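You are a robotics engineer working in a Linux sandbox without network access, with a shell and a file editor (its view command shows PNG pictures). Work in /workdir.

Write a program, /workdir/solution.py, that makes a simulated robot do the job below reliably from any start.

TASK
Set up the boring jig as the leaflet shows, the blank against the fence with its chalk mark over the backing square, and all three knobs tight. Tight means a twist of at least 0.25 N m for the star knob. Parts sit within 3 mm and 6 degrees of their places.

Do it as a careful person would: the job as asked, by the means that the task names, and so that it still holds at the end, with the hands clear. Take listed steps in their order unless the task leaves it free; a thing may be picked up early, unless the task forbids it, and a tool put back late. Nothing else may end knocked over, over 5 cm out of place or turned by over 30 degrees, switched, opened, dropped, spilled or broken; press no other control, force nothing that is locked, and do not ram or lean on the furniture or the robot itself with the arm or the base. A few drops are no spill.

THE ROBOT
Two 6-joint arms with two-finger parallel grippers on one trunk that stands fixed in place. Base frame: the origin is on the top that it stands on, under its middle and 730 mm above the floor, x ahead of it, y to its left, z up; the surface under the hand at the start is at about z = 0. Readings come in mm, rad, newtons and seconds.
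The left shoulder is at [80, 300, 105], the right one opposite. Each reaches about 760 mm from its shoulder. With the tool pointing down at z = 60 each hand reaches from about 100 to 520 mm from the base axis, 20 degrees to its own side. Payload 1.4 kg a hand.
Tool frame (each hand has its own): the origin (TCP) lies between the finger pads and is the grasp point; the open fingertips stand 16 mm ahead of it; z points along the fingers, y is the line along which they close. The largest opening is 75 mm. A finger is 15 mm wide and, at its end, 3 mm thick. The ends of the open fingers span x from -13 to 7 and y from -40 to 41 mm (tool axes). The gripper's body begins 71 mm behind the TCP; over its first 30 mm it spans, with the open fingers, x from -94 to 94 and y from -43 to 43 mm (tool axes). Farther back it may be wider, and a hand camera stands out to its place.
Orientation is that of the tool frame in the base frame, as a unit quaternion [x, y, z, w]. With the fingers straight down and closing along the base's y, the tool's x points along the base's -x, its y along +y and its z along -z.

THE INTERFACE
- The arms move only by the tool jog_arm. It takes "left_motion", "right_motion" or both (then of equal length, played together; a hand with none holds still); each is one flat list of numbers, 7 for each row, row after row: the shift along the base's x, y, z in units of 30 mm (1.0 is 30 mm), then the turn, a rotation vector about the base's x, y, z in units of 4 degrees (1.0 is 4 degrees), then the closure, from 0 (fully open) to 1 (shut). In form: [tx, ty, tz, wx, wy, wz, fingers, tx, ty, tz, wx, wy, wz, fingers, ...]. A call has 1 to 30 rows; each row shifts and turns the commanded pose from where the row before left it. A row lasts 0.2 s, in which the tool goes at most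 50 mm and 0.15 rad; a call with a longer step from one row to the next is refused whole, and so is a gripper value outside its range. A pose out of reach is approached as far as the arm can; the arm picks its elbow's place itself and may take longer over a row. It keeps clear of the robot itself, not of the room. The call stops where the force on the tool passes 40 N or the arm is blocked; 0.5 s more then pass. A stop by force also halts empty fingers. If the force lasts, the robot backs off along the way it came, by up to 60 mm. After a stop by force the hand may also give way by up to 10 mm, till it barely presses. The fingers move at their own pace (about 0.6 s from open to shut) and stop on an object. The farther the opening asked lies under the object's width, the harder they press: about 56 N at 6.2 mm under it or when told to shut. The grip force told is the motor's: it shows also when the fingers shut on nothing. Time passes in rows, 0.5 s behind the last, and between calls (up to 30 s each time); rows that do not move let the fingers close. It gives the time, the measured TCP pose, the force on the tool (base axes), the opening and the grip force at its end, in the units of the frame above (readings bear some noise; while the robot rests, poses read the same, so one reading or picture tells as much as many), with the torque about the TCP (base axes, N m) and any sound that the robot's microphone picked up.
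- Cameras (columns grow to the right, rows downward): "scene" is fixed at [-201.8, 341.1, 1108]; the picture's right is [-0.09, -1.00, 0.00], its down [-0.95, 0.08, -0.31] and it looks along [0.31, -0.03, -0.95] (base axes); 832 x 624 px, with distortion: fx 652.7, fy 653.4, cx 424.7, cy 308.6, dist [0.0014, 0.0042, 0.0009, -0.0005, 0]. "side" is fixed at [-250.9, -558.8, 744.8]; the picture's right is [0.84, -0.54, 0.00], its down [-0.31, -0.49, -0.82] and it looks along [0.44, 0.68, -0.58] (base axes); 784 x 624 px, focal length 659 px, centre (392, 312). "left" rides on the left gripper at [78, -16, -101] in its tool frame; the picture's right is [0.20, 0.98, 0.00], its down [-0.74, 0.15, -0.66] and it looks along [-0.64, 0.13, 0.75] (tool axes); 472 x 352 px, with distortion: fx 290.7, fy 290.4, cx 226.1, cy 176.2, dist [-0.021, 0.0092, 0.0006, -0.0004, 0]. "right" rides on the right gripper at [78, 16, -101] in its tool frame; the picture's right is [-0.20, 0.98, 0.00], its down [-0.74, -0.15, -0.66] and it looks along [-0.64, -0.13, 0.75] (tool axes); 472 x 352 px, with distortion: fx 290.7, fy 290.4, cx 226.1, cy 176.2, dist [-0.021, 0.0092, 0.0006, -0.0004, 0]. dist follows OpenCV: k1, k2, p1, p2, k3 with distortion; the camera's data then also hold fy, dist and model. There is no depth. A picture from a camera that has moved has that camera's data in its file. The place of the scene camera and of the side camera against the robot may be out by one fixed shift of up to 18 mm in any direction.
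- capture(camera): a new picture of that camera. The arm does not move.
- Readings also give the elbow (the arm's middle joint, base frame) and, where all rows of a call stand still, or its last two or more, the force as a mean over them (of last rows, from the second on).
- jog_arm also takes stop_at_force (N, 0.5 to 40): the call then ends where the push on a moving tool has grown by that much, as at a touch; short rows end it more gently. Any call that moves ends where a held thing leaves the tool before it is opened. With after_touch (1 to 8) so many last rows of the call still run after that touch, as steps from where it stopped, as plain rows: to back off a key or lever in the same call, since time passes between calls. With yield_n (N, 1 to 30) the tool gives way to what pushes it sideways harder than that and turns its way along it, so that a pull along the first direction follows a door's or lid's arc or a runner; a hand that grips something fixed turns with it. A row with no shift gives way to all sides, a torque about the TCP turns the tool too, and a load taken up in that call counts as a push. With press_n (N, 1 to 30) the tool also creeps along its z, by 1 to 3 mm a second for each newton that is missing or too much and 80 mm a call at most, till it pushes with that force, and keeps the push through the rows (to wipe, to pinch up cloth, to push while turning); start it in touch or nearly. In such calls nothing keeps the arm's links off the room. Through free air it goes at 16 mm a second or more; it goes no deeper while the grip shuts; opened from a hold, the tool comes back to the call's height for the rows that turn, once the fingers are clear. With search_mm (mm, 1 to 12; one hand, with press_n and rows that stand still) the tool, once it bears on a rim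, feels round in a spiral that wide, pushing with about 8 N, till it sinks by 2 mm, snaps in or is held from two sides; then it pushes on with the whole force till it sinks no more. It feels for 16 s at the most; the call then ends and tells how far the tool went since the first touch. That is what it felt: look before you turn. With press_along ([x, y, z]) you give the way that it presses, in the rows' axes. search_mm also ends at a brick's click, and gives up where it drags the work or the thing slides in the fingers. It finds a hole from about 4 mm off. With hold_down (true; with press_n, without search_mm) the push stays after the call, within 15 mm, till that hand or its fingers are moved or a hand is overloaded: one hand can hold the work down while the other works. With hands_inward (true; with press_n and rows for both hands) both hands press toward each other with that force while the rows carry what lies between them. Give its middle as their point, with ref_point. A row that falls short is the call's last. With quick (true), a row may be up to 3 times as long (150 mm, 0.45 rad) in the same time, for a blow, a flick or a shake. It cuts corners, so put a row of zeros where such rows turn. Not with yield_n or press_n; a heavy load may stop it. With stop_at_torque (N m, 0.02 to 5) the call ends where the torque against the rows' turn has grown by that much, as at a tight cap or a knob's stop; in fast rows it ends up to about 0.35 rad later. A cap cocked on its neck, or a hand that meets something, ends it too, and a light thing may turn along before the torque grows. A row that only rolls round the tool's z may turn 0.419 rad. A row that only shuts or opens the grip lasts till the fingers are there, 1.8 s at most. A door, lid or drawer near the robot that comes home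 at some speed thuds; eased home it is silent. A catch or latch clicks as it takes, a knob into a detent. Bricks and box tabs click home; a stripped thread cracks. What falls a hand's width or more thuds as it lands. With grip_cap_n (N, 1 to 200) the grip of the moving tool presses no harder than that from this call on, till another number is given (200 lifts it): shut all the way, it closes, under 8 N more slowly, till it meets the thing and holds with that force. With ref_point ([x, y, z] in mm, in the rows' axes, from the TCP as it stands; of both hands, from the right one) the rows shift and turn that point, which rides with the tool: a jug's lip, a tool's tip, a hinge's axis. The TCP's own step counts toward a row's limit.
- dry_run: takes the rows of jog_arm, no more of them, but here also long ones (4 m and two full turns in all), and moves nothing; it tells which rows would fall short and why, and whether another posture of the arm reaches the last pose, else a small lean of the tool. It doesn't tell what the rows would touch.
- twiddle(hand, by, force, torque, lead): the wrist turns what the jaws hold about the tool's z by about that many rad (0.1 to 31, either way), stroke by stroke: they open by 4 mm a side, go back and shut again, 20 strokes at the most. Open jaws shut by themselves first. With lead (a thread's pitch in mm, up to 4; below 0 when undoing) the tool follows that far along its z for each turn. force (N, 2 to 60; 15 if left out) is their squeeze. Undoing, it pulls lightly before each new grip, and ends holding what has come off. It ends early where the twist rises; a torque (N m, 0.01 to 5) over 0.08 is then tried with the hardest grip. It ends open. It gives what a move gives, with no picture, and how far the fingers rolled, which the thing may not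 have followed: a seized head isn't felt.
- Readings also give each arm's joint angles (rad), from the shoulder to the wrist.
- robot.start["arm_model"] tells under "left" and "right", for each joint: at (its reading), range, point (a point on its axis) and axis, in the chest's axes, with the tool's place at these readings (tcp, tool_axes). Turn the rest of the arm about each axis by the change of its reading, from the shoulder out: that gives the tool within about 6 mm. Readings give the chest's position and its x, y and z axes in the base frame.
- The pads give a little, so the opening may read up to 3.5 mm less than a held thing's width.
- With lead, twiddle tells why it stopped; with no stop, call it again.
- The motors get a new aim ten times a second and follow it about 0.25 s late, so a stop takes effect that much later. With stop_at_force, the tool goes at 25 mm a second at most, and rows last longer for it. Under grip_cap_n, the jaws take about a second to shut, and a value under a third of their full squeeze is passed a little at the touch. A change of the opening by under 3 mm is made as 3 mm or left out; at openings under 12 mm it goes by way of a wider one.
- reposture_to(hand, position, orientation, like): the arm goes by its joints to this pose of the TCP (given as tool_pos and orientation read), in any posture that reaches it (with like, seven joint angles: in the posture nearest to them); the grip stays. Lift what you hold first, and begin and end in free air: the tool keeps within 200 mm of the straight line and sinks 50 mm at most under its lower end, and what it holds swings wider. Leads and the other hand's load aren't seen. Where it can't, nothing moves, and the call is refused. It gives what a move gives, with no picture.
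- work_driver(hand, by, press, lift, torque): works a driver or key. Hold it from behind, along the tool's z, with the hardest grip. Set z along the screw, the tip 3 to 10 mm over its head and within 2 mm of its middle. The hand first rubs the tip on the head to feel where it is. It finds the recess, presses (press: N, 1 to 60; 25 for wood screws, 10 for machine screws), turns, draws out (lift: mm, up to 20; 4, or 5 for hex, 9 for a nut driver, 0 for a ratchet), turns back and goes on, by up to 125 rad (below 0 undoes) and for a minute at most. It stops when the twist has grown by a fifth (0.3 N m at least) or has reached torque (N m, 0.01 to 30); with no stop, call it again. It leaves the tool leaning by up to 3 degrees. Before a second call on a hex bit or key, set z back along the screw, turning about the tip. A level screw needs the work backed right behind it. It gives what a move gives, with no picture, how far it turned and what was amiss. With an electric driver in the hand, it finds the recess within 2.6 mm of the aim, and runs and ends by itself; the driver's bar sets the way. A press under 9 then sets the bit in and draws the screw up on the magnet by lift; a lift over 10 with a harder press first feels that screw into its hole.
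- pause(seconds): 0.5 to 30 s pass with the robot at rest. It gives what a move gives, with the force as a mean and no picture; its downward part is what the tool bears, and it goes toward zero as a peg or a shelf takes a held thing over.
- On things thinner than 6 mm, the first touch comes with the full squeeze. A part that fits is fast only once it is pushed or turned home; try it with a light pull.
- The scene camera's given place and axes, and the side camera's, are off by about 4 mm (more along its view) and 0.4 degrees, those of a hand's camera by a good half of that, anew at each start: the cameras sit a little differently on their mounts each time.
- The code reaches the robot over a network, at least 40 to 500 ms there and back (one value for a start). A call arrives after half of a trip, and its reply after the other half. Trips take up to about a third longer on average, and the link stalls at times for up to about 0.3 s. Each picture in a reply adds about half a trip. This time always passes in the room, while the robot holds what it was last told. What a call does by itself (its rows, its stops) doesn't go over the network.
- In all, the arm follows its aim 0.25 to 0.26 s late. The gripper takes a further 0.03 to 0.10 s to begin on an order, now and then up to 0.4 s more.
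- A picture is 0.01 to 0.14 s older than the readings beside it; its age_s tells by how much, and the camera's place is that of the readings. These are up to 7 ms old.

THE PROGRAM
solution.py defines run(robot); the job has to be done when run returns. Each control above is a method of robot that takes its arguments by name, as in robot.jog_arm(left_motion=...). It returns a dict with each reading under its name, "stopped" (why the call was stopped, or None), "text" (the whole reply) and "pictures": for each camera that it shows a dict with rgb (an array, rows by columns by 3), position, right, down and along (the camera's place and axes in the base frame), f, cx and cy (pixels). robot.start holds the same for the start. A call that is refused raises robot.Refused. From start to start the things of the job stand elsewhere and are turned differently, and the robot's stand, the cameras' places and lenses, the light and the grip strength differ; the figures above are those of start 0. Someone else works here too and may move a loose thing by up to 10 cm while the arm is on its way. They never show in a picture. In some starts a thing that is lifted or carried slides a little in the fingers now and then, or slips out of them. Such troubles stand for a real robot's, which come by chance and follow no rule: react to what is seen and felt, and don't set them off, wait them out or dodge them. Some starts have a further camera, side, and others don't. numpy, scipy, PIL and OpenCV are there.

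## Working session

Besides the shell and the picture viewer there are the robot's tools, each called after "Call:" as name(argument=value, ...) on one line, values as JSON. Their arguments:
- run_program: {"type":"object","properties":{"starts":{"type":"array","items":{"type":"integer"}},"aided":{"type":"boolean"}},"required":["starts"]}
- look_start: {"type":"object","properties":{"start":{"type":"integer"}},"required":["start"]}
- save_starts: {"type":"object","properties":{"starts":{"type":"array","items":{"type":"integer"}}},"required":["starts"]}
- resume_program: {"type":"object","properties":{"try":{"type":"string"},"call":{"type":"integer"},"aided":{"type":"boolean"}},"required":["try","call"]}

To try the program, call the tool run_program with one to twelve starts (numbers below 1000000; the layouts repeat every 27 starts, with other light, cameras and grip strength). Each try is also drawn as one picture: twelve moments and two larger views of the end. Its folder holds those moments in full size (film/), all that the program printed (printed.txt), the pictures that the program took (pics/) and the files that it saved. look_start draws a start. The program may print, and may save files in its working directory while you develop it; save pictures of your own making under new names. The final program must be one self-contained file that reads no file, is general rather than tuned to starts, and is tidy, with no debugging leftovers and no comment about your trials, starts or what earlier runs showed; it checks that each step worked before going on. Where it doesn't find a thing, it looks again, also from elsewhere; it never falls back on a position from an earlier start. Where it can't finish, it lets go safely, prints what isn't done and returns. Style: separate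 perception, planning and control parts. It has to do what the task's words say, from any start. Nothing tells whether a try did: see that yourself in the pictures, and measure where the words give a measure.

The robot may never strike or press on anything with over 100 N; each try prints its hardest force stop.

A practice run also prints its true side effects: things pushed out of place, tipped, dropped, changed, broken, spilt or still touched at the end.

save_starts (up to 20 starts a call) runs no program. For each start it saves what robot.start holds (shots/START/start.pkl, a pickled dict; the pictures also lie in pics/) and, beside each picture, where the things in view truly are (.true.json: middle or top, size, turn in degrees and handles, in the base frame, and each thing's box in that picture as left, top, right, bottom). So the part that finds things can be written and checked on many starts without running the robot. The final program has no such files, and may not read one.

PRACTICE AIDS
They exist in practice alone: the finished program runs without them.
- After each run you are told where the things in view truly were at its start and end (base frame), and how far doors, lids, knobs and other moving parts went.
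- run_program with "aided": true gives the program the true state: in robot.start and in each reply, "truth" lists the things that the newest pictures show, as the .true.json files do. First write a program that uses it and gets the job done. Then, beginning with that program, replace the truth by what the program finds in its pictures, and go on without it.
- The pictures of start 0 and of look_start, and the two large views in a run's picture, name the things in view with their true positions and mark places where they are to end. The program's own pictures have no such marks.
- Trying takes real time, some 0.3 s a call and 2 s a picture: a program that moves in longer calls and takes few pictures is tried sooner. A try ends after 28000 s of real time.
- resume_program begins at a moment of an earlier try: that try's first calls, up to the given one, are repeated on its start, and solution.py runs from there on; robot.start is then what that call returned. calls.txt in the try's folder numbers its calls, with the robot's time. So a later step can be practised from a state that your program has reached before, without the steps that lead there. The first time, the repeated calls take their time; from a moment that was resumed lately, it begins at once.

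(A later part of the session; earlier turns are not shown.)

Call:
run_program(starts=[218,219,220,222,223,224,225,226,228,230,231,233])

```text
start 218: the program ran to its end; ended at 1458 s after 629 calls; force stops 0; side effects: none; picture: runs/031_start218/film.png
truly, at the start (base frame, mm): backing square middle [101.0, 163.0, 6.0], turned -95.0 degrees; beech fence middle [441.0, 340.0, 15.0], turned -90.0 degrees; washer middle [372.0, 624.0, 25.0], turned -79.0 degrees; stop pin middle [195.0, 752.0, 18.0], turned 61.0 degrees; washer middle [323.0, 615.0, 25.0], turned -79.0 degrees; stop pin middle [175.0, 682.0, 18.0], turned 148.0 degrees; opener blank middle [159.0, -35.0, 11.0], turned -122.0 degrees; heel block middle [266.0, 137.0, 13.0], turned -104.0 degrees; clamp bar middle [356.0, 128.0, 7.0], turned 158.0 degrees; star knob middle [472.0, 642.0, 14.0], turned -102.0 degrees; star knob middle [443.0, 572.0, 27.0], turned -79.0 degrees; star knob middle [384.0, 561.0, 27.0], turned -79.0 degrees; stop holder middle [208.0, 585.0, 10.0], turned -90.0 degrees; cross screw middle [463.0, -298.0, 24.0], turned -90.0 degrees; cross screw middle [463.0, -342.0, 24.0], turned -90.0 degrees; screw block middle [463.0, -320.0, 11.0], turned -90.0 degrees
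truly, at the end (base frame, mm): backing square middle [288.0, 380.0, 32.0], turned 0.0 degrees; beech fence middle [332.0, 349.0, 53.0], turned -90.0 degrees; washer middle [332.0, 235.0, 69.0], turned -133.0 degrees; stop pin middle [288.0, 421.0, 40.0], turned 17.0 degrees; washer middle [331.0, 465.0, 69.0], turned -94.0 degrees; stop pin middle [289.0, 269.0, 40.0], turned 77.0 degrees; opener blank middle [289.0, 344.0, 49.0], turned -90.0 degrees; heel block middle [210.0, 315.0, 47.0], turned -90.0 degrees; clamp bar middle [243.0, 315.0, 67.0], turned -89.0 degrees; star knob middle [244.0, 314.0, 86.0], turned 25.0 degrees; star knob middle [333.0, 235.0, 83.0], turned 46.0 degrees; star knob middle [331.0, 465.0, 83.0], turned 107.0 degrees; cross screw middle [463.0, -298.0, 24.0], turned -90.0 degrees; cross screw middle [463.0, -342.0, 24.0], turned -90.0 degrees; screw block middle [463.0, -320.0, 11.0], turned -90.0 degrees; thumb nut middle [463.0, -453.0, 23.0], turned -90.0 degrees
Trying again: the backing square does not go into its place.
Trying again: the blank has moved.
The jig is set up.

start 219: the program ran to its end; ended at 1344 s after 556 calls; force stops 0; side effects: none; picture: runs/031_start219/film.png
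truly, at the start (base frame, mm): backing square middle [228.0, 183.0, 6.0], turned 49.0 degrees; beech fence middle [439.0, 396.0, 15.0], turned -88.0 degrees; washer middle [333.0, 726.0, 25.0], turned -92.0 degrees; stop pin middle [146.0, 607.0, 18.0], turned 28.0 degrees; washer middle [283.0, 728.0, 25.0], turned -92.0 degrees; stop pin middle [107.0, 726.0, 18.0], turned 156.0 degrees; opener blank middle [239.0, 77.0, 11.0], turned -168.0 degrees; heel block middle [116.0, 525.0, 13.0], turned -15.0 degrees; clamp bar middle [474.0, 186.0, 7.0], turned -171.0 degrees; star knob middle [424.0, 777.0, 12.0], turned -156.0 degrees; star knob middle [468.0, 673.0, 12.0], turned -65.0 degrees; star knob middle [336.0, 681.0, 27.0], turned 178.0 degrees; cross screw middle [463.0, -242.0, 24.0], turned -90.0 degrees; thumb nut middle [463.0, -353.0, 23.0], turned -90.0 degrees; oak backboard middle [318.0, -350.0, 41.0], turned -90.0 degrees; screw block middle [463.0, -220.0, 11.0], turned -90.0 degrees
truly, at the end (base frame, mm): backing square middle [290.0, 479.0, 32.0], turned 91.0 degrees; beech fence middle [334.0, 451.0, 53.0], turned -90.0 degrees; washer middle [334.0, 336.0, 69.0], turned -137.0 degrees; stop pin middle [291.0, 369.0, 40.0], turned -32.0 degrees; washer middle [332.0, 565.0, 69.0], turned -106.0 degrees; stop pin middle [290.0, 521.0, 40.0], turned 116.0 degrees; opener blank middle [291.0, 445.0, 49.0], turned -90.0 degrees; heel block middle [211.0, 414.0, 47.0], turned -89.0 degrees; clamp bar middle [245.0, 415.0, 67.0], turned -89.0 degrees; star knob middle [333.0, 565.0, 83.0], turned 52.0 degrees; star knob middle [335.0, 335.0, 83.0], turned 110.0 degrees; star knob middle [246.0, 414.0, 86.0], turned -25.0 degrees; cross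 screw middle [463.0, -242.0, 24.0], turned -90.0 degrees; thumb nut middle [463.0, -353.0, 23.0], turned -90.0 degrees; oak backboard middle [318.0, -350.0, 41.0], turned -90.0 degrees; screw block middle [463.0, -220.0, 11.0], turned -90.0 degrees
The jig is set up.

start 220: the program ran to its end; ended at 1360 s after 579 calls; force stops 0; side effects: none; picture: runs/031_start220/film.png
truly, at the start (base frame, mm): backing square middle [145.0, -103.0, 6.0], turned -134.0 degrees; beech fence middle [408.0, 181.0, 15.0], turned -90.0 degrees; washer middle [333.0, 441.0, 25.0], turned -85.0 degrees; stop pin middle [104.0, 117.0, 18.0], turned 71.0 degrees; washer middle [284.0, 436.0, 25.0], turned -85.0 degrees; stop pin middle [129.0, 461.0, 18.0], turned 135.0 degrees; opener blank middle [274.0, -133.0, 11.0], turned -33.0 degrees; heel block middle [352.0, -225.0, 13.0], turned -9.0 degrees; clamp bar middle [415.0, -38.0, 7.0], turned 7.0 degrees; star knob middle [470.0, 449.0, 12.0], turned 177.0 degrees; star knob middle [391.0, 421.0, 27.0], turned 52.0 degrees; star knob middle [305.0, 353.0, 27.0], turned -73.0 degrees; cross screwdriver middle [338.0, -325.0, 15.0], turned 0.0 degrees; knob board middle [344.0, 410.0, 14.0], turned -85.0 degrees; jig base middle [278.0, 150.0, 41.0], turned -90.0 degrees; cast opener middle [258.0, -415.0, 17.0], turned 0.0 degrees
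truly, at the end (base frame, mm): backing square middle [289.0, 181.0, 32.0], turned -90.0 degrees; beech fence middle [332.0, 151.0, 53.0], turned -90.0 degrees; washer middle [333.0, 265.0, 69.0], turned -114.0 degrees; stop pin middle [289.0, 221.0, 40.0], turned 145.0 degrees; washer middle [331.0, 35.0, 69.0], turned -159.0 degrees; stop pin middle [289.0, 70.0, 40.0], turned 30.0 degrees; opener blank middle [289.0, 145.0, 49.0], turned -90.0 degrees; heel block middle [210.0, 116.0, 47.0], turned 90.0 degrees; clamp bar middle [244.0, 116.0, 67.0], turned 90.0 degrees; star knob middle [333.0, 265.0, 83.0], turned -17.0 degrees; star knob middle [244.0, 116.0, 86.0], turned 143.0 degrees; star knob middle [332.0, 35.0, 83.0], turned 110.0 degrees; stop holder middle [208.0, 385.0, 10.0], turned -90.0 degrees; cast opener middle [258.0, -415.0, 17.0], turned 0.0 degrees; knob board middle [344.0, 410.0, 14.0], turned -85.0 degrees; cross screwdriver middle [338.0, -325.0, 15.0], turned 0.0 degrees
The jig is set up.

start 222: the program ran to its end; ended at 1556 s after 604 calls; force stops 0; side effects: none; picture: runs/031_start222/film.png
truly, at the start (base frame, mm): backing square middle [144.0, -197.0, 6.0], turned 86.0 degrees; beech fence middle [439.0, 60.0, 15.0], turned 98.0 degrees; washer middle [323.0, 423.0, 25.0], turned -87.0 degrees; stop pin middle [374.0, 526.0, 18.0], turned -10.0 degrees; washer middle [273.0, 420.0, 25.0], turned -87.0 degrees; stop pin middle [141.0, 244.0, 18.0], turned 1.0 degrees; opener blank middle [306.0, -190.0, 11.0], turned -65.0 degrees; heel block middle [119.0, 14.0, 13.0], turned -47.0 degrees; clamp bar middle [77.0, 101.0, 7.0], turned 155.0 degrees; star knob middle [394.0, 391.0, 27.0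], turned -82.0 degrees; star knob middle [390.0, 311.0, 19.0], turned 148.0 degrees; star knob middle [326.0, 359.0, 27.0], turned -87.0 degrees; cross screwdriver middle [338.0, -325.0, 15.0], turned 0.0 degrees; knob board middle [333.0, 391.0, 14.0], turned -87.0 degrees; jig base middle [278.0, 150.0, 41.0], turned -90.0 degrees; cast opener middle [258.0, -415.0, 17.0], turned 0.0 degrees
truly, at the end (base frame, mm): backing square middle [289.0, 180.0, 32.0], turned 180.0 degrees; beech fence middle [332.0, 151.0, 53.0], turned 90.0 degrees; washer middle [332.0, 264.0, 69.0], turned -117.0 degrees; stop pin middle [288.0, 221.0, 40.0], turned -61.0 degrees; washer middle [331.0, 35.0, 69.0], turned -146.0 degrees; stop pin middle [288.0, 69.0, 40.0], turned -149.0 degrees; opener blank middle [289.0, 145.0, 49.0], turned -90.0 degrees; heel block middle [210.0, 115.0, 47.0], turned -90.0 degrees; clamp bar middle [243.0, 115.0, 67.0], turned -90.0 degrees; star knob middle [331.0, 35.0, 83.0], turned 45.0 degrees; star knob middle [243.0, 115.0, 86.0], turned -29.0 degrees; star knob middle [332.0, 265.0, 83.0], turned 106.0 degrees; cast opener middle [258.0, -415.0, 17.0], turned 0.0 degrees; stop holder middle [208.0, 385.0, 10.0], turned -90.0 degrees; knob board middle [332.0, 391.0, 14.0], turned -87.0 degrees; cross screwdriver middle [338.0, -325.0, 15.0], turned 0.0 degrees
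The jig is set up.

start 223: the program ran to its end; ended at 1554 s after 712 calls; force stops 0; side effects: none; picture: runs/031_start223/film.png
truly, at the start (base frame, mm): backing square middle [148.0, 233.0, 6.0], turned -102.0 degrees; beech fence middle [442.0, 435.0, 15.0], turned -76.0 degrees; washer middle [335.0, 727.0, 25.0], turned -90.0 degrees; stop pin middle [22.0, 676.0, 18.0], turned 173.0 degrees; washer middle [285.0, 727.0, 25.0], turned -90.0 degrees; stop pin middle [329.0, 794.0, 18.0], turned -178.0 degrees; opener blank middle [378.0, 76.0, 11.0], turned 38.0 degrees; heel block middle [94.0, 443.0, 13.0], turned 176.0 degrees; clamp bar middle [435.0, 183.0, 7.0], turned -91.0 degrees; star knob middle [413.0, 798.0, 12.0], turned 157.0 degrees; star knob middle [474.0, 671.0, 12.0], turned -2.0 degrees; star knob middle [389.0, 643.0, 27.0], turned 169.0 degrees; cross screw middle [463.0, -242.0, 24.0], turned -90.0 degrees; thumb nut middle [463.0, -353.0, 23.0], turned -90.0 degrees; oak backboard middle [318.0, -350.0, 41.0], turned -90.0 degrees; screw block middle [463.0, -220.0, 11.0], turned -90.0 degrees
truly, at the end (base frame, mm): backing square middle [288.0, 480.0, 32.0], turned 0.0 degrees; beech fence middle [331.0, 449.0, 53.0], turned -90.0 degrees; washer middle [331.0, 335.0, 69.0], turned -132.0 degrees; stop pin middle [288.0, 521.0, 40.0], turned 130.0 degrees; stop pin middle [288.0, 369.0, 40.0], turned 106.0 degrees; opener blank middle [288.0, 445.0, 49.0], turned -90.0 degrees; heel block middle [208.0, 416.0, 47.0], turned 90.0 degrees; clamp bar middle [243.0, 415.0, 67.0], turned -90.0 degrees; star knob middle [332.0, 565.0, 83.0], turned -14.0 degrees; star knob middle [243.0, 415.0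, 86.0], turned -152.0 degrees; star knob middle [331.0, 335.0, 83.0], turned -15.0 degrees; cross screw middle [463.0, -242.0, 24.0], turned -90.0 degrees; thumb nut middle [463.0, -353.0, 23.0], turned -90.0 degrees; oak backboard middle [318.0, -350.0, 41.0], turned -90.0 degrees; screw block middle [463.0, -220.0, 11.0], turned -90.0 degrees; cross screw middle [463.0, -198.0, 24.0], turned -90.0 degrees
Trying again: a pose is out of reach.
The jig is set up.

start 224: the program ran to its end; ended at 1450 s after 664 calls; force stops 0; side effects: none; picture: runs/031_start224/film.png
truly, at the start (base frame, mm): backing square middle [210.0, -255.0, 6.0], turned -68.0 degrees; beech fence middle [457.0, -110.0, 15.0], turned -92.0 degrees; washer middle [319.0, 227.0, 25.0], turned -82.0 degrees; stop pin middle [141.0, 56.0, 18.0], turned -75.0 degrees; washer middle [269.0, 220.0, 25.0], turned -82.0 degrees; stop pin middle [140.0, -3.0, 18.0], turned -118.0 degrees; opener blank middle [215.0, -388.0, 11.0], turned 124.0 degrees; heel block middle [371.0, -330.0, 13.0], turned -137.0 degrees; clamp bar middle [85.0, -84.0, 7.0], turned 140.0 degrees; star knob middle [466.0, 238.0, 12.0], turned -60.0 degrees; star knob middle [467.0, 159.0, 12.0], turned -47.0 degrees; star knob middle [328.0, 163.0, 27.0], turned -82.0 degrees; knob board middle [331.0, 196.0, 14.0], turned -82.0 degrees; stop holder middle [208.0, 185.0, 10.0], turned -90.0 degrees; jig leaflet middle [602.0, -151.0, 133.0], turned -91.0 degrees; cross screwdriver middle [338.0, -525.0, 15.0], turned 0.0 degrees
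truly, at the end (base frame, mm): backing square middle [289.0, -20.0, 32.0], turned 90.0 degrees; beech fence middle [332.0, -51.0, 53.0], turned -90.0 degrees; washer middle [332.0, -165.0, 69.0], turned -128.0 degrees; stop pin middle [289.0, -131.0, 40.0], turned -60.0 degrees; washer middle [333.0, 65.0, 69.0], turned -97.0 degrees; stop pin middle [289.0, 21.0, 40.0], turned -87.0 degrees; opener blank middle [289.0, -56.0, 49.0], turned -90.0 degrees; heel block middle [209.0, -84.0, 47.0], turned -90.0 degrees; clamp bar middle [243.0, -84.0, 67.0], turned 90.0 degrees; star knob middle [333.0, 65.0, 83.0], turned 106.0 degrees; star knob middle [332.0, -165.0, 83.0], turned 105.0 degrees; star knob middle [244.0, -85.0, 86.0], turned 80.0 degrees; cross screwdriver middle [338.0, -525.0, 15.0], turned 0.0 degrees; cast opener middle [258.0, -615.0, 17.0], turned 0.0 degrees; knob board middle [331.0, 196.0, 14.0], turned -82.0 degrees; stop holder middle [208.0, 185.0, 10.0], turned -90.0 degrees
The jig is set up.

start 225: the program ran to its end; ended at 1558 s after 666 calls; force stops 0; side effects: none; picture: runs/031_start225/film.png
truly, at the start (base frame, mm): backing square middle [7.0, -146.0, 6.0], turned -93.0 degrees; beech fence middle [430.0, -70.0, 15.0], turned -98.0 degrees; washer middle [348.0, 235.0, 25.0], turned -94.0 degrees; stop pin middle [517.0, 251.0, 18.0], turned -57.0 degrees; washer middle [298.0, 239.0, 25.0], turned -94.0 degrees; stop pin middle [358.0, 341.0, 18.0], turned -14.0 degrees; opener blank middle [309.0, -308.0, 11.0], turned 16.0 degrees; heel block middle [81.0, -56.0, 13.0], turned 171.0 degrees; clamp bar middle [260.0, -425.0, 7.0], turned 47.0 degrees; star knob middle [422.0, 230.0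, 27.0], turned 101.0 degrees; star knob middle [444.0, 158.0, 14.0], turned 66.0 degrees; star knob middle [302.0, 165.0, 27.0], turned 22.0 degrees; knob board middle [354.0, 203.0, 14.0], turned -94.0 degrees; stop holder middle [208.0, 185.0, 10.0], turned -90.0 degrees; cross screwdriver middle [338.0, -525.0, 15.0], turned 0.0 degrees; jig base middle [278.0, -50.0, 41.0], turned -90.0 degrees
truly, at the end (base frame, mm): backing square middle [290.0, -19.0, 32.0], turned -91.0 degrees; beech fence middle [333.0, -50.0, 53.0], turned -90.0 degrees; washer middle [333.0, -165.0, 69.0], turned -145.0 degrees; stop pin middle [291.0, 22.0, 40.0], turned -102.0 degrees; washer middle [335.0, 66.0, 69.0], turned -123.0 degrees; stop pin middle [290.0, -130.0, 40.0], turned -89.0 degrees; opener blank middle [290.0, -54.0, 49.0], turned -90.0 degrees; heel block middle [210.0, -84.0, 47.0], turned -91.0 degrees; clamp bar middle [245.0, -84.0, 67.0], turned 90.0 degrees; star knob middle [333.0, -165.0, 83.0], turned -136.0 degrees; star knob middle [245.0, -84.0, 86.0], turned -103.0 degrees; star knob middle [335.0, 65.0, 83.0], turned -130.0 degrees; cross screwdriver middle [338.0, -525.0, 15.0], turned 0.0 degrees; cast opener middle [258.0, -615.0, 17.0], turned 0.0 degrees; knob board middle [354.0, 203.0, 14.0], turned -94.0 degrees; stop holder middle [208.0, 185.0, 10.0], turned -90.0 degrees
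Trying again: a pose is out of reach.
The jig is set up.

start 226: the program ran to its end; ended at 1519 s after 629 calls; force stops 0; side effects: none; picture: runs/031_start226/film.png
truly, at the start (base frame, mm): backing square middle [281.0, -305.0, 6.0], turned 151.0 degrees; beech fence middle [411.0, -98.0, 15.0], turned -89.0 degrees; washer middle [325.0, 224.0, 25.0], turned -86.0 degrees; stop pin middle [136.0, 5.0, 18.0], turned -166.0 degrees; washer middle [275.0, 220.0, 25.0], turned -86.0 degrees; stop pin middle [343.0, 308.0, 18.0], turned 44.0 degrees; opener blank middle [205.0, -428.0, 11.0], turned -37.0 degrees; heel block middle [181.0, -328.0, 13.0], turned 175.0 degrees; clamp bar middle [497.0, -269.0, 7.0], turned -2.0 degrees; star knob middle [361.0, 276.0, 19.0], turned 10.0 degrees; star knob middle [439.0, 173.0, 12.0], turned 92.0 degrees; star knob middle [268.0, 149.0, 27.0], turned -72.0 degrees; knob board middle [335.0, 192.0, 14.0], turned -86.0 degrees; stop holder middle [208.0, 185.0, 10.0], turned -90.0 degrees; cross screwdriver middle [338.0, -525.0, 15.0], turned 0.0 degrees; jig base middle [278.0, -50.0, 41.0], turned -90.0 degrees
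truly, at the end (base frame, mm): backing square middle [289.0, -19.0, 32.0], turned 180.0 degrees; beech fence middle [332.0, -50.0, 53.0], turned -90.0 degrees; washer middle [332.0, -164.0, 69.0], turned -132.0 degrees; stop pin middle [289.0, -130.0, 40.0], turned -124.0 degrees; washer middle [332.0, 65.0, 69.0], turned -101.0 degrees; stop pin middle [289.0, 21.0, 40.0], turned -48.0 degrees; opener blank middle [289.0, -56.0, 49.0], turned -90.0 degrees; heel block middle [209.0, -84.0, 47.0], turned -90.0 degrees; clamp bar middle [243.0, -84.0, 67.0], turned 90.0 degrees; star knob middle [243.0, -84.0, 86.0], turned 144.0 degrees; star knob middle [332.0, 65.0, 83.0], turned -135.0 degrees; star knob middle [332.0, -165.0, 83.0], turned 171.0 degrees; cross screwdriver middle [338.0, -525.0, 15.0], turned 0.0 degrees; cast opener middle [258.0, -615.0, 17.0], turned 0.0 degrees; knob board middle [335.0, 192.0, 14.0], turned -86.0 degrees; stop holder middle [208.0, 185.0, 10.0], turned -90.0 degrees
Trying again: the arm was stopped on its way.
Trying again: the clamp bar has slipped.
Trying again: the star knob is not under the hand.
The jig is set up.

start 228: the program ran to its end; ended at 1351 s after 600 calls; force stops 0; side effects: none; picture: runs/031_start228/film.png
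truly, at the start (base frame, mm): backing square middle [104.0, 86.0, 6.0], turned 21.0 degrees; beech fence middle [423.0, 250.0, 15.0], turned -90.0 degrees; washer middle [335.0, 527.0, 25.0], turned -90.0 degrees; stop pin middle [481.0, 288.0, 18.0], turned 86.0 degrees; washer middle [285.0, 527.0, 25.0], turned -90.0 degrees; stop pin middle [281.0, 604.0, 18.0], turned 111.0 degrees; opener blank middle [174.0, -65.0, 11.0], turned -14.0 degrees; heel block middle [366.0, -25.0, 13.0], turned -144.0 degrees; clamp bar middle [313.0, -133.0, 7.0], turned -100.0 degrees; star knob middle [484.0, 522.0, 12.0], turned 124.0 degrees; star knob middle [464.0, 446.0, 12.0], turned -141.0 degrees; star knob middle [289.0, 468.0, 27.0], turned -113.0 degrees; cross screwdriver middle [338.0, -225.0, 15.0], turned 0.0 degrees; stop holder middle [208.0, 485.0, 10.0], turned -90.0 degrees; screw block middle [463.0, -420.0, 11.0], turned -90.0 degrees; cast opener middle [258.0, -315.0, 17.0], turned 0.0 degrees
truly, at the end (base frame, mm): backing square middle [288.0, 280.0, 32.0], turned -180.0 degrees; beech fence middle [332.0, 251.0, 53.0], turned -90.0 degrees; washer middle [331.0, 365.0, 69.0], turned -120.0 degrees; stop pin middle [289.0, 321.0, 40.0], turned 111.0 degrees; washer middle [332.0, 135.0, 69.0], turned -165.0 degrees; stop pin middle [289.0, 169.0, 40.0], turned 22.0 degrees; opener blank middle [289.0, 245.0, 49.0], turned -90.0 degrees; heel block middle [210.0, 215.0, 47.0], turned -90.0 degrees; clamp bar middle [244.0, 214.0, 67.0], turned -90.0 degrees; star knob middle [332.0, 365.0, 83.0], turned -133.0 degrees; star knob middle [244.0, 215.0, 86.0], turned -21.0 degrees; star knob middle [333.0, 135.0, 83.0], turned 46.0 degrees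; stop holder middle [208.0, 485.0, 10.0], turned -90.0 degrees; cast opener middle [258.0, -315.0, 17.0], turned 0.0 degrees; oak backboard middle [318.0, -550.0, 41.0], turned -90.0 degrees; knob board middle [343.0, 495.0, 14.0], turned -90.0 degrees
The jig is set up.

start 230: the program ran to its end; ended at 1445 s after 656 calls; force stops 0; side effects: none; picture: runs/031_start230/film.png
truly, at the start (base frame, mm): backing square middle [28.0, -135.0, 6.0], turned 160.0 degrees; beech fence middle [362.0, 2.0, 15.0], turned -91.0 degrees; washer middle [280.0, 278.0, 25.0], turned -84.0 degrees; stop pin middle [30.0, 128.0, 18.0], turned -93.0 degrees; washer middle [231.0, 273.0, 25.0], turned -84.0 degrees; stop pin middle [48.0, -65.0, 18.0], turned 76.0 degrees; opener blank middle [279.0, -271.0, 11.0], turned -4.0 degrees; heel block middle [416.0, -70.0, 13.0], turned -85.0 degrees; clamp bar middle [440.0, -310.0, 7.0], turned 40.0 degrees; star knob middle [351.0, 362.0, 12.0], turned 112.0 degrees; star knob middle [394.0, 215.0, 13.0], turned -8.0 degrees; star knob middle [249.0, 201.0, 27.0], turned 99.0 degrees; knob board middle [292.0, 247.0, 14.0], turned -84.0 degrees; cross screwdriver middle [288.0, -475.0, 15.0], turned 0.0 degrees; stop holder middle [158.0, 235.0, 10.0], turned -90.0 degrees; jig leaflet middle [569.0, 3.0, 133.0], turned -91.0 degrees
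truly, at the end (base frame, mm): backing square middle [238.0, 29.0, 32.0], turned 90.0 degrees; beech fence middle [281.0, 0.0, 53.0], turned -90.0 degrees; washer middle [281.0, -115.0, 69.0], turned -130.0 degrees; stop pin middle [238.0, -81.0, 40.0], turned 146.0 degrees; washer middle [282.0, 115.0, 69.0], turned -114.0 degrees; stop pin middle [238.0, 70.0, 40.0], turned -83.0 degrees; opener blank middle [238.0, -6.0, 49.0], turned -90.0 degrees; heel block middle [159.0, -35.0, 47.0], turned -90.0 degrees; clamp bar middle [192.0, -36.0, 67.0], turned 90.0 degrees; star knob middle [282.0, 115.0, 83.0], turned -134.0 degrees; star knob middle [193.0, -35.0, 86.0], turned 77.0 degrees; star knob middle [281.0, -115.0, 83.0], turned -137.0 degrees; cross screwdriver middle [288.0, -475.0, 15.0], turned 0.0 degrees; cast opener middle [208.0, -565.0, 17.0], turned 0.0 degrees; knob board middle [292.0, 247.0, 14.0], turned -84.0 degrees; stop holder middle [158.0, 235.0, 10.0], turned -90.0 degrees
The jig is set up.

start 231: the program ran to its end; ended at 1565 s after 592 calls; force stops 0; side effects: none; picture: runs/031_start231/film.png
truly, at the start (base frame, mm): backing square middle [145.0, -77.0, 6.0], turned 12.0 degrees; beech fence middle [451.0, 219.0, 15.0], turned -85.0 degrees; washer middle [350.0, 487.0, 25.0], turned -85.0 degrees; stop pin middle [26.0, 479.0, 18.0], turned -97.0 degrees; washer middle [300.0, 483.0, 25.0], turned -85.0 degrees; stop pin middle [493.0, 440.0, 18.0], turned -2.0 degrees; opener blank middle [209.0, -180.0, 11.0], turned -17.0 degrees; heel block middle [126.0, 123.0, 13.0], turned -117.0 degrees; clamp bar middle [432.0, 13.0, 7.0], turned -145.0 degrees; star knob middle [396.0, 534.0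, 14.0], turned 177.0 degrees; star knob middle [439.0, 458.0, 27.0], turned -172.0 degrees; star knob middle [355.0, 424.0, 27.0], turned -85.0 degrees; cross screwdriver middle [338.0, -275.0, 15.0], turned 0.0 degrees; cast opener middle [258.0, -365.0, 17.0], turned 0.0 degrees; cross screw middle [463.0, -448.0, 24.0], turned -90.0 degrees; screw block middle [463.0, -470.0, 11.0], turned -90.0 degrees
truly, at the end (base frame, mm): backing square middle [289.0, 231.0, 32.0], turned 90.0 degrees; beech fence middle [332.0, 200.0, 53.0], turned -90.0 degrees; washer middle [332.0, 85.0, 69.0], turned -143.0 degrees; stop pin middle [288.0, 119.0, 40.0], turned 129.0 degrees; washer middle [332.0, 315.0, 69.0], turned -114.0 degrees; stop pin middle [289.0, 271.0, 40.0], turned -33.0 degrees; opener blank middle [289.0, 195.0, 49.0], turned -90.0 degrees; heel block middle [209.0, 165.0, 47.0], turned -90.0 degrees; clamp bar middle [243.0, 165.0, 67.0], turned 90.0 degrees; star knob middle [243.0, 165.0, 86.0], turned -39.0 degrees; star knob middle [332.0, 315.0, 83.0], turned 51.0 degrees; star knob middle [332.0, 85.0, 83.0], turned 50.0 degrees; stop holder middle [208.0, 435.0, 10.0], turned -90.0 degrees; cast opener middle [258.0, -365.0, 17.0], turned 0.0 degrees; knob board middle [360.0, 456.0, 14.0], turned -85.0 degrees; oak backboard middle [318.0, -600.0, 41.0], turned -90.0 degrees
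The jig is set up.

start 233: the program ran to its end; ended at 1715 s after 671 calls; force stops 0; side effects: none; picture: runs/031_start233/film.png
truly, at the start (base frame, mm): backing square middle [20.0, -163.0, 6.0], turned -171.0 degrees; beech fence middle [424.0, 7.0, 15.0], turned -96.0 degrees; washer middle [335.0, 327.0, 25.0], turned -90.0 degrees; stop pin middle [151.0, 156.0, 18.0], turned -16.0 degrees; washer middle [285.0, 327.0, 25.0], turned -90.0 degrees; stop pin middle [275.0, 402.0, 18.0], turned -107.0 degrees; opener blank middle [293.0, -245.0, 11.0], turned -108.0 degrees; heel block middle [102.0, -115.0, 13.0], turned -101.0 degrees; clamp bar middle [404.0, -247.0, 7.0], turned -74.0 degrees; star knob middle [460.0, 301.0, 12.0], turned -107.0 degrees; star knob middle [436.0, 228.0, 13.0], turned 91.0 degrees; star knob middle [335.0, 263.0, 27.0], turned -90.0 degrees; knob board middle [343.0, 295.0, 14.0], turned -90.0 degrees; cross screwdriver middle [338.0, -425.0, 15.0], turned 0.0 degrees; stop holder middle [208.0, 285.0, 10.0], turned -90.0 degrees; cast opener middle [258.0, -515.0, 17.0], turned 0.0 degrees
truly, at the end (base frame, mm): backing square middle [288.0, 80.0, 32.0], turned 90.0 degrees; beech fence middle [332.0, 49.0, 53.0], turned -90.0 degrees; washer middle [331.0, -65.0, 69.0], turned -150.0 degrees; stop pin middle [288.0, -30.0, 40.0], turned -1.0 degrees; washer middle [332.0, 165.0, 69.0], turned -120.0 degrees; stop pin middle [289.0, 121.0, 40.0], turned -166.0 degrees; opener blank middle [288.0, 45.0, 49.0], turned -90.0 degrees; heel block middle [209.0, 15.0, 47.0], turned -90.0 degrees; clamp bar middle [243.0, 16.0, 67.0], turned -90.0 degrees; star knob middle [331.0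, -65.0, 83.0], turned -11.0 degrees; star knob middle [243.0, 15.0, 86.0], turned -145.0 degrees; star knob middle [332.0, 165.0, 83.0], turned 106.0 degrees; cast opener middle [258.0, -515.0, 17.0], turned 0.0 degrees; stop holder middle [208.0, 285.0, 10.0], turned -90.0 degrees; cross screwdriver middle [338.0, -425.0, 15.0], turned 0.0 degrees; knob board middle [343.0, 295.0, 14.0], turned -90.0 degrees
The jig is set up.
```

```bash
cd /workdir; for r in 223 225 226 218; do echo == $r; grep -n -B14 -A6 "TROUBLE" runs/031_start$r/log.txt | cut -c1-170; done | head -230
```

```text
== 223
347-428/957  plan left -24 2.34 35 True 16.0 [-70.7  10.    2. ]
348-430/968     travel 33 [0.95 0.57 1.44]
349-431/968   examine stop pin [1.03 0.6  0.74 0.65 0.38 0.74] [ 2.15 -0.44  0.39 -0.08  0.1   0.  ]
350-431/968   examine knob board [0.13 0.32 0.16 0.09 0.22 0.16] [ 2.34  1.03  2.68 -0.03 -0.01  0.53]
351-433/972     settle [0.64 2.47 2.55] [-0.06  0.5  -0.17  0.44 -0.14 -0.83]
352-434/974     settle [ 0.49  1.42 -0.12] [-0.04  0.28  0.06  0.06 -0.07 -0.75]
353-435/976     creep [ 0.07  0.8  -0.75] [0.9 4.  0.8]
354-436/977     gripped 18.3 20 59.7
355-436/977 FREE HAND 18.3 OutOfReach('a pose is out of reach')
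356-437/978     pull [-0.49 -1.19  5.44] [ -3.6 -14.3  -1.8] 0.05 18.3
357-439/984     travel 12 [-0.23  0.12  0.77]
358-440/984   in hand 0.67 49 [-0.95 -0.04 -0.27] [ 0.06 -0.35 -0.  ]
359-441/987     lower [-0.63 -0.72  1.31] [-0.8 -0.7 -0.7]
360-442/990     lower [-0.17 -0.29 -0.39] [-0.6  2.2  2.4]
361:446/994 TROUBLE a pose is out of reach
362-447/998     travel 10 [0.15 1.01 1.35]
363-448/998   examine stop pin [0.93 0.54 0.81 0.82 0.48 0.82] [ 2.25  0.03 -0.3   0.04  0.03  0.  ]
364-448/998  plan left 0 0.06 35 True 16.0 [-70.7  10.    2. ]
365-449/1004     travel 12 [-0.23  0.37  0.43]
366-450/1004   examine stop pin [0.77 0.46 0.65 0.76 0.45 0.64] [-0.99  0.05 -0.29 -0.02  0.05  0.  ]
367-452/1008     settle [-1.23 -0.01 -1.76] [ 0.01 -0.01 -0.12 -0.1  -0.01 -0.74]
== 225
374-452/1058     creep [ 0.31 -0.61 -3.36] [-0.9 -0.9  2.3]
375-453/1059     creep [ 0.07 -0.93 -2.9 ] [-0.7 -1.1  4.5]
376-454/1060     creep [-0.34 -1.04 -3.09] [-1.7 -0.7  6. ]
377-456/1062     gripped 23.2 24 54.9
378-458/1069     travel 19 [-0.06  0.48  0.28]
379-459/1069   base 0.7 0.74 220 [ 0.59 -0.81 -0.52 -0.38 -0.3  -0.29]
380-459/1069   in hand 0.42 58 [0.57 0.09 0.26] [ 0.01 -0.72 -0.1 ]
381-459/1069   or slid 0.84 59 [-0.71 -0.43  0.9 ] [-0.27 -4.77  0.23]
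382-459/1069 FREE HAND 23.2 OutOfReach('a pose is out of reach')
383-460/1072     pull [-0.66 -0.56  5.15] [ 3.3  6.7 -0.3] 0.04 23.2
384-461/1076     travel 8 [ 0.28 -0.02 -0.72]
385-462/1076   in hand 0.75 94 [-0.08 -0.26  0.06] [ 0.12 -0.03  0.14]
386-463/1079     lower [ 0.27 -0.99  4.42] [-0.2 -0.9 -0.1]
387-464/1081     lower [ 0.27  0.03 -1.47] [0.1 1.4 2.2]
388:468/1085 TROUBLE a pose is out of reach
389-469/1090     travel 11 [-0.3   0.35 -0.32]
390-470/1090   examine heel block [0.4  0.56 0.28 0.38 0.53 0.28] [ 0.91  0.4  -0.2   0.03 -0.02 -0.14]
391-470/1090  plan right 0 0.11 51 True 4.0 [ 35. -69.   9.]
392-471/1094     travel 5 [ 0.69  0.87 -0.83]
393-472/1094   examine heel block [0.5  0.62 0.31 0.49 0.61 0.31] [ 0.27 -0.02 -0.31  0.07 -0.01 -0.45]
394-474/1099     settle [-0.77 -0.33 -0.27] [-0.04  0.04  0.08 -0.26  0.09  0.95]
== 226
312-367/913     peck (0, 0, 0) [ 0.23 -0.17 -6.6 ] [-0.4  0.4  1.5]
313-368/915     lower [0.29 0.06 0.41] [-1.5 -0.4 -0.6]
314-375/923   base 0.65 0.73 516 [-1.01  0.88 -0.05 -0.05 -0.02 -0.25]
315-375/923   seen stop pin 0.59 100 [ 0.42 -0.05 -0.5 ] free 0.71 [-0.22  0.61 -1.77] [ 1.44  0.58 -0.  ]
316-375/923 STEP heel block
317-376/931     travel 23 [-0.01  0.28 -1.1 ]
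318-377/931   examine heel block [1.03 0.61 0.65 1.02 0.6  0.65] [ 1.25  0.   -0.66  0.06 -0.03  0.78]
319-377/931   examine blank [1.29 0.75 0.76 1.29 0.75 0.76] [ 1.99 -0.59  1.6   0.03  0.06 -0.26]
320-377/931   slid 1.3 0.76 0.76 0.9 [ 1.96 -0.56  1.65]
321-378/931     dry run every row is in reach
322-378/931  plan right 0 0.08 51 True 4.0 [ 35. -69.   9.]
323-379/935    stopped: None 46.01 [-0.5  0.1  0.5]
324-379/935    adrift [-1.59  1.46 -1.64] [-0.5  0.1  0.5]
325-380/936    rested [-0.11  0.06 -0.06]
326:380/936 TROUBLE the arm was stopped on its way
327-381/939     travel 5 [ 0.64  0.06 -0.07]
328-382/939   examine heel block [1.04 0.65 0.62 1.   0.62 0.62] [ 0.11  0.1  -0.47  0.01 -0.   -0.29]
329-382/939   examine blank [1.1  0.65 0.65 1.07 0.63 0.65] [   0.15   -0.12   -3.06   -0.14    0.17 -179.65]
330-382/939   slid 1.09 0.64 0.65 0.68 [ 0.28 -0.3  -3.25]
331-383/939     dry run right hand would fall short: row 7, 8, 9 (row 7: the arm would meet the robot's body; shor
332-384/939     dry run right hand would fall short: row 8, 9 (row 8: the arm would meet the robot's body; short b
--
412-470/1121     travel 15 [-0.35 -0.45 -0.42]
413-471/1121   examine clamp bar [1.13 0.66 0.84 1.12 0.65 0.84] [-0.37  0.65 -1.87 -0.03 -0.04 -0.16]
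414-471/1121   slid 1.14 0.66 0.84 1.0 [-0.34  0.69 -2.02]
415-471/1121  plan right 0 1.6 37 True 21.0 [ 35. -35.  29.]
416-473/1131     travel 33 [ 0.02  0.78 -0.71]
417-474/1131   examine clamp bar [1.37 0.8  0.76 1.37 0.8  0.76] [0.77 0.16 0.26 0.14 0.05 0.28]
418-474/1131   slid 1.39 0.81 0.76 1.0 [0.76 0.1  0.14]
419-476/1135     settle [ 0.46  1.76 -1.01] [ 0.    0.05  0.08 -0.06 -0.12  0.06]
420-477/1137     settle [0.76 0.42 3.1 ] [ 0.08  0.09  0.1  -0.14 -0.16  0.1 ]
421-478/1139     creep [0.81 0.16 1.41] [ 0.6  0.1 -0.3]
422-479/1140     creep [ 0.3   0.2  -0.45] [-1.9  0.1 -0.4]
423-480/1141     gripped 27.5 28 53.7
424-481/1143    stopped: stopped in row 3 (right hand): the held thing left the tool; the commanded pose is now the measured one 5.65 [-0.4 -1.2 -0.7]
425-481/1143 FREE HAND 0.0 Trouble('the clamp bar has slipped')
426:485/1148 TROUBLE the clamp bar has slipped
427-486/1150     travel 3 [-0.76  1.08  1.  ]
428-487/1150   examine clamp bar [1.08 0.63 0.81 1.06 0.62 0.81] [-1.42 -0.34 -2.93  0.07 -0.03 -0.61]
429-487/1150   slid 1.1 0.64 0.81 1.0 [-1.37 -0.42 -3.16]
430-487/1150  plan right 0 1.79 37 True 21.0 [ 35. -35.  29.]
431-488/1154     travel 3 [-0.13  1.04 -2.95]
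432-489/1154   examine clamp bar [1.35 0.79 0.75 1.33 0.78 0.75] [ 0.02  0.35  0.37  0.06 -0.04 -0.05]
--
448-511/1195   base 0.6 0.75 395 [ 0.62 -0.22 -0.11  0.01 -0.19 -0.23]
449-511/1195   seen clamp bar 0.78 300 [-0.1   0.15 -0.11] free 0.79 [-0.14  0.16 -0.04] [ 0.4   0.4  -0.19]
450-511/1195 STEP clamp star knob
451-512/1200     travel 7 [-0.49 -0.08  0.63]
452-513/1200   examine star knob [0.31 0.29 0.41 0.19 0.23 0.31] [  1.81  -3.14   7.37 -75.6  -50.65 -18.98]
453-513/1200   examine star knob [0.31 0.29 0.41 0.2  0.23 0.33] [  1.81  -3.14   7.37 -75.6  -50.65 -18.98]
454-514/1212     travel 10 [-0.99 -0.04  1.14]
455-515/1212   examine star knob [0.79 0.46 0.69 0.45 0.29 0.6 ] [  3.83  -5.32   5.05 -88.01  -8.67   6.38]
456-515/1212   examine knob board [1.01 0.69 0.57 0.51 0.4  0.49] [ 0.39  0.63  0.01 -0.    0.    0.16]
457-516/1212     dry run every row is in reach
458-516/1212  plan left -43 3.69 57 False 0.0 [-85. -48.  12.]
459-518/1224     travel 25 [-1.08 -0.47  1.55]
460-519/1224   examine star knob [0.36 0.42 0.33 0.07 0.17 0.15] [-0.19 -1.22 -1.29 10.05  1.71  0.88]
461-519/1224   examine star knob [0.36 0.42 0.33 0.07 0.17 0.15] [-0.19 -1.22 -1.29 10.05  1.71  0.88]
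462:519/1224 TROUBLE the star knob is not under the hand
463-520/1231     travel 15 [-0.55  0.53  2.2 ]
464-521/1231   examine star knob [0.58 0.43 0.52 0.28 0.55 0.19] [ 0.73 -0.82 -0.64 -2.89 -1.12 -0.95]
465-521/1231   examine knob board [0.53 0.62 0.33 0.53 0.61 0.33] [ 0.66  1.31 -1.01 -0.18 -0.05 -0.29]
466-521/1231  plan left 60 4.37 57 False -2.7 [-85.  -48.   14.7]
467-522/1239     travel 16 [-1.84  0.02  2.13]
468-523/1239   examine star knob [0.65 0.41 0.61 0.57 0.39 0.56] [-1.92  0.12 -1.28  1.1   5.79  0.77]
== 218
85-83/198   or slid 0.79 116 [-0.95  0.29  1.43] [ 0.07 -0.54  0.13]
86-85/205     gauge [-0.52  0.04 -1.4 ] [0.3 0.  3.5]
87-87/208     settle [ 0.47 -0.38 -0.84] [ 0.12  0.16 -0.43  0.24 -0.18  0.19]
88-88/208   base 0.67 0.72 432 [ 0.39 -0.12 -0.47 -0.13  0.18  0.22]
89-89/211     settle [ 0.5  -0.66 -0.59] [ 0.16  0.2  -0.42  0.2  -0.16  0.22]
90-90/213     settle [-0.56  0.11  0.39] [ 0.18  0.24 -0.42  0.19 -0.2   0.31]
91-91/215     peck (0, 0, 0) [ 0.1   0.2  -5.44] [-0.9  0.5  0.9]
92-92/218     lower [0.93 0.78 5.28] [-0.5 -1.3  5.4]
93-93/219 FREE HAND 49.0 Trouble('the backing square does not go into its place')
94-94/220     pull [-1.6  -0.35  5.08] [ 0.  -0.3 -2.3] 0.06 49.0
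95-95/224     travel 7 [ 2.04 -0.33  0.84]
96-96/224   in hand 0.63 132 [-0.54  0.04  0.6 ] [0.05 0.1  0.01]
97-97/226     lower [-0.06  0.61  3.3 ] [ 0.   0.5 -0.3]
98-98/229     lower [ 0.36  0.89 -0.35] [0.5 0.6 1.2]
99:102/234 TROUBLE the backing square does not go into its place
100-103/236     travel 2 [ 1.37 -0.42  0.83]
101-104/236   examine backing square [0.5  0.52 0.37 0.49 0.5  0.37] [ 0.03  0.13  0.01  0.19 -0.21 -0.11]
102-104/236  plan left 0 2.88 59 True 12.0 [-30.  10.  -6.]
103-105/242     travel 14 [ 1.86 -1.3   0.1 ]
104-106/242   examine backing square [0.4  0.5  0.31 0.4  0.5  0.31] [ 0.8  -0.06 -0.84 -0.09 -0.05  0.43]
105-108/246     settle [-0.12 -0.53 -0.5 ] [ 0.38  0.1  -0.22 -0.01 -0.02  0.56]
--
368-444/1038     settle [ 0.21 -0.26 -0.18] [-0.1  -0.04 -0.02  0.07  0.19 -0.95]
369-445/1040     peck (0, 0, 0) [-0.06  0.9  -1.01] [ 1.6 -1.   7.6]
370-447/1044     settle [ 0.33 -0.4   0.43] [-0.16 -0.04 -0.03  0.05  0.12 -0.98]
371-448/1046     peck (0, 0, 0) [ 0.45  0.63 -4.39] [-0.1 -1.5  2.3]
372-454/1052   base 0.65 0.71 375 [-0.46  0.44 -0.09 -0.19 -0.13  0.62]
373-454/1052   seen heel block 0.55 127 [0.04 0.3  0.14] free 0.65 [0.09 1.13 1.22] [ 1.28 -1.6   0.05]
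374-454/1052 STEP blank
375-455/1059     travel 17 [ 0.44 -0.5   1.25]
376-456/1059   examine blank [1.29 0.75 0.77 1.25 0.73 0.77] [ 1.47 -1.28 -0.83  0.12 -0.01  0.22]
377-456/1059   slid 1.26 0.74 0.77 0.97 [ 1.47 -1.24 -0.77]
378-456/1059  plan left 0 2.4 61 True 20.5 [  4.5 -10.9  12.5]
379-457/1064     travel 5 [ 0.43 -0.44  1.24]
380-458/1064   examine blank [ 0.83  0.48  0.74  0.    0.13 -0.16] [-31.22  40.32  -0.35  -0.16   0.     0.26]
381-458/1064   slid 0.95 0.56 0.74 0.6 [-30.92  40.41   0.11]
382:458/1064 TROUBLE the blank has moved
383-459/1069     travel 7 [ 0.   -0.64  1.34]
384-460/1069   examine blank [1.35 0.79 0.77 1.34 0.78 0.77] [ 1.44  0.86 -0.    0.1   0.01  0.22]
385-460/1069   slid 1.36 0.79 0.77 0.97 [1.43 0.88 0.06]
386-461/1069     dry run every row is in reach
387-462/1069     dry run every row is in reach
388-462/1069  plan left 24 3.76 61 True 20.5 [  4.5 -10.9  12.5]
```

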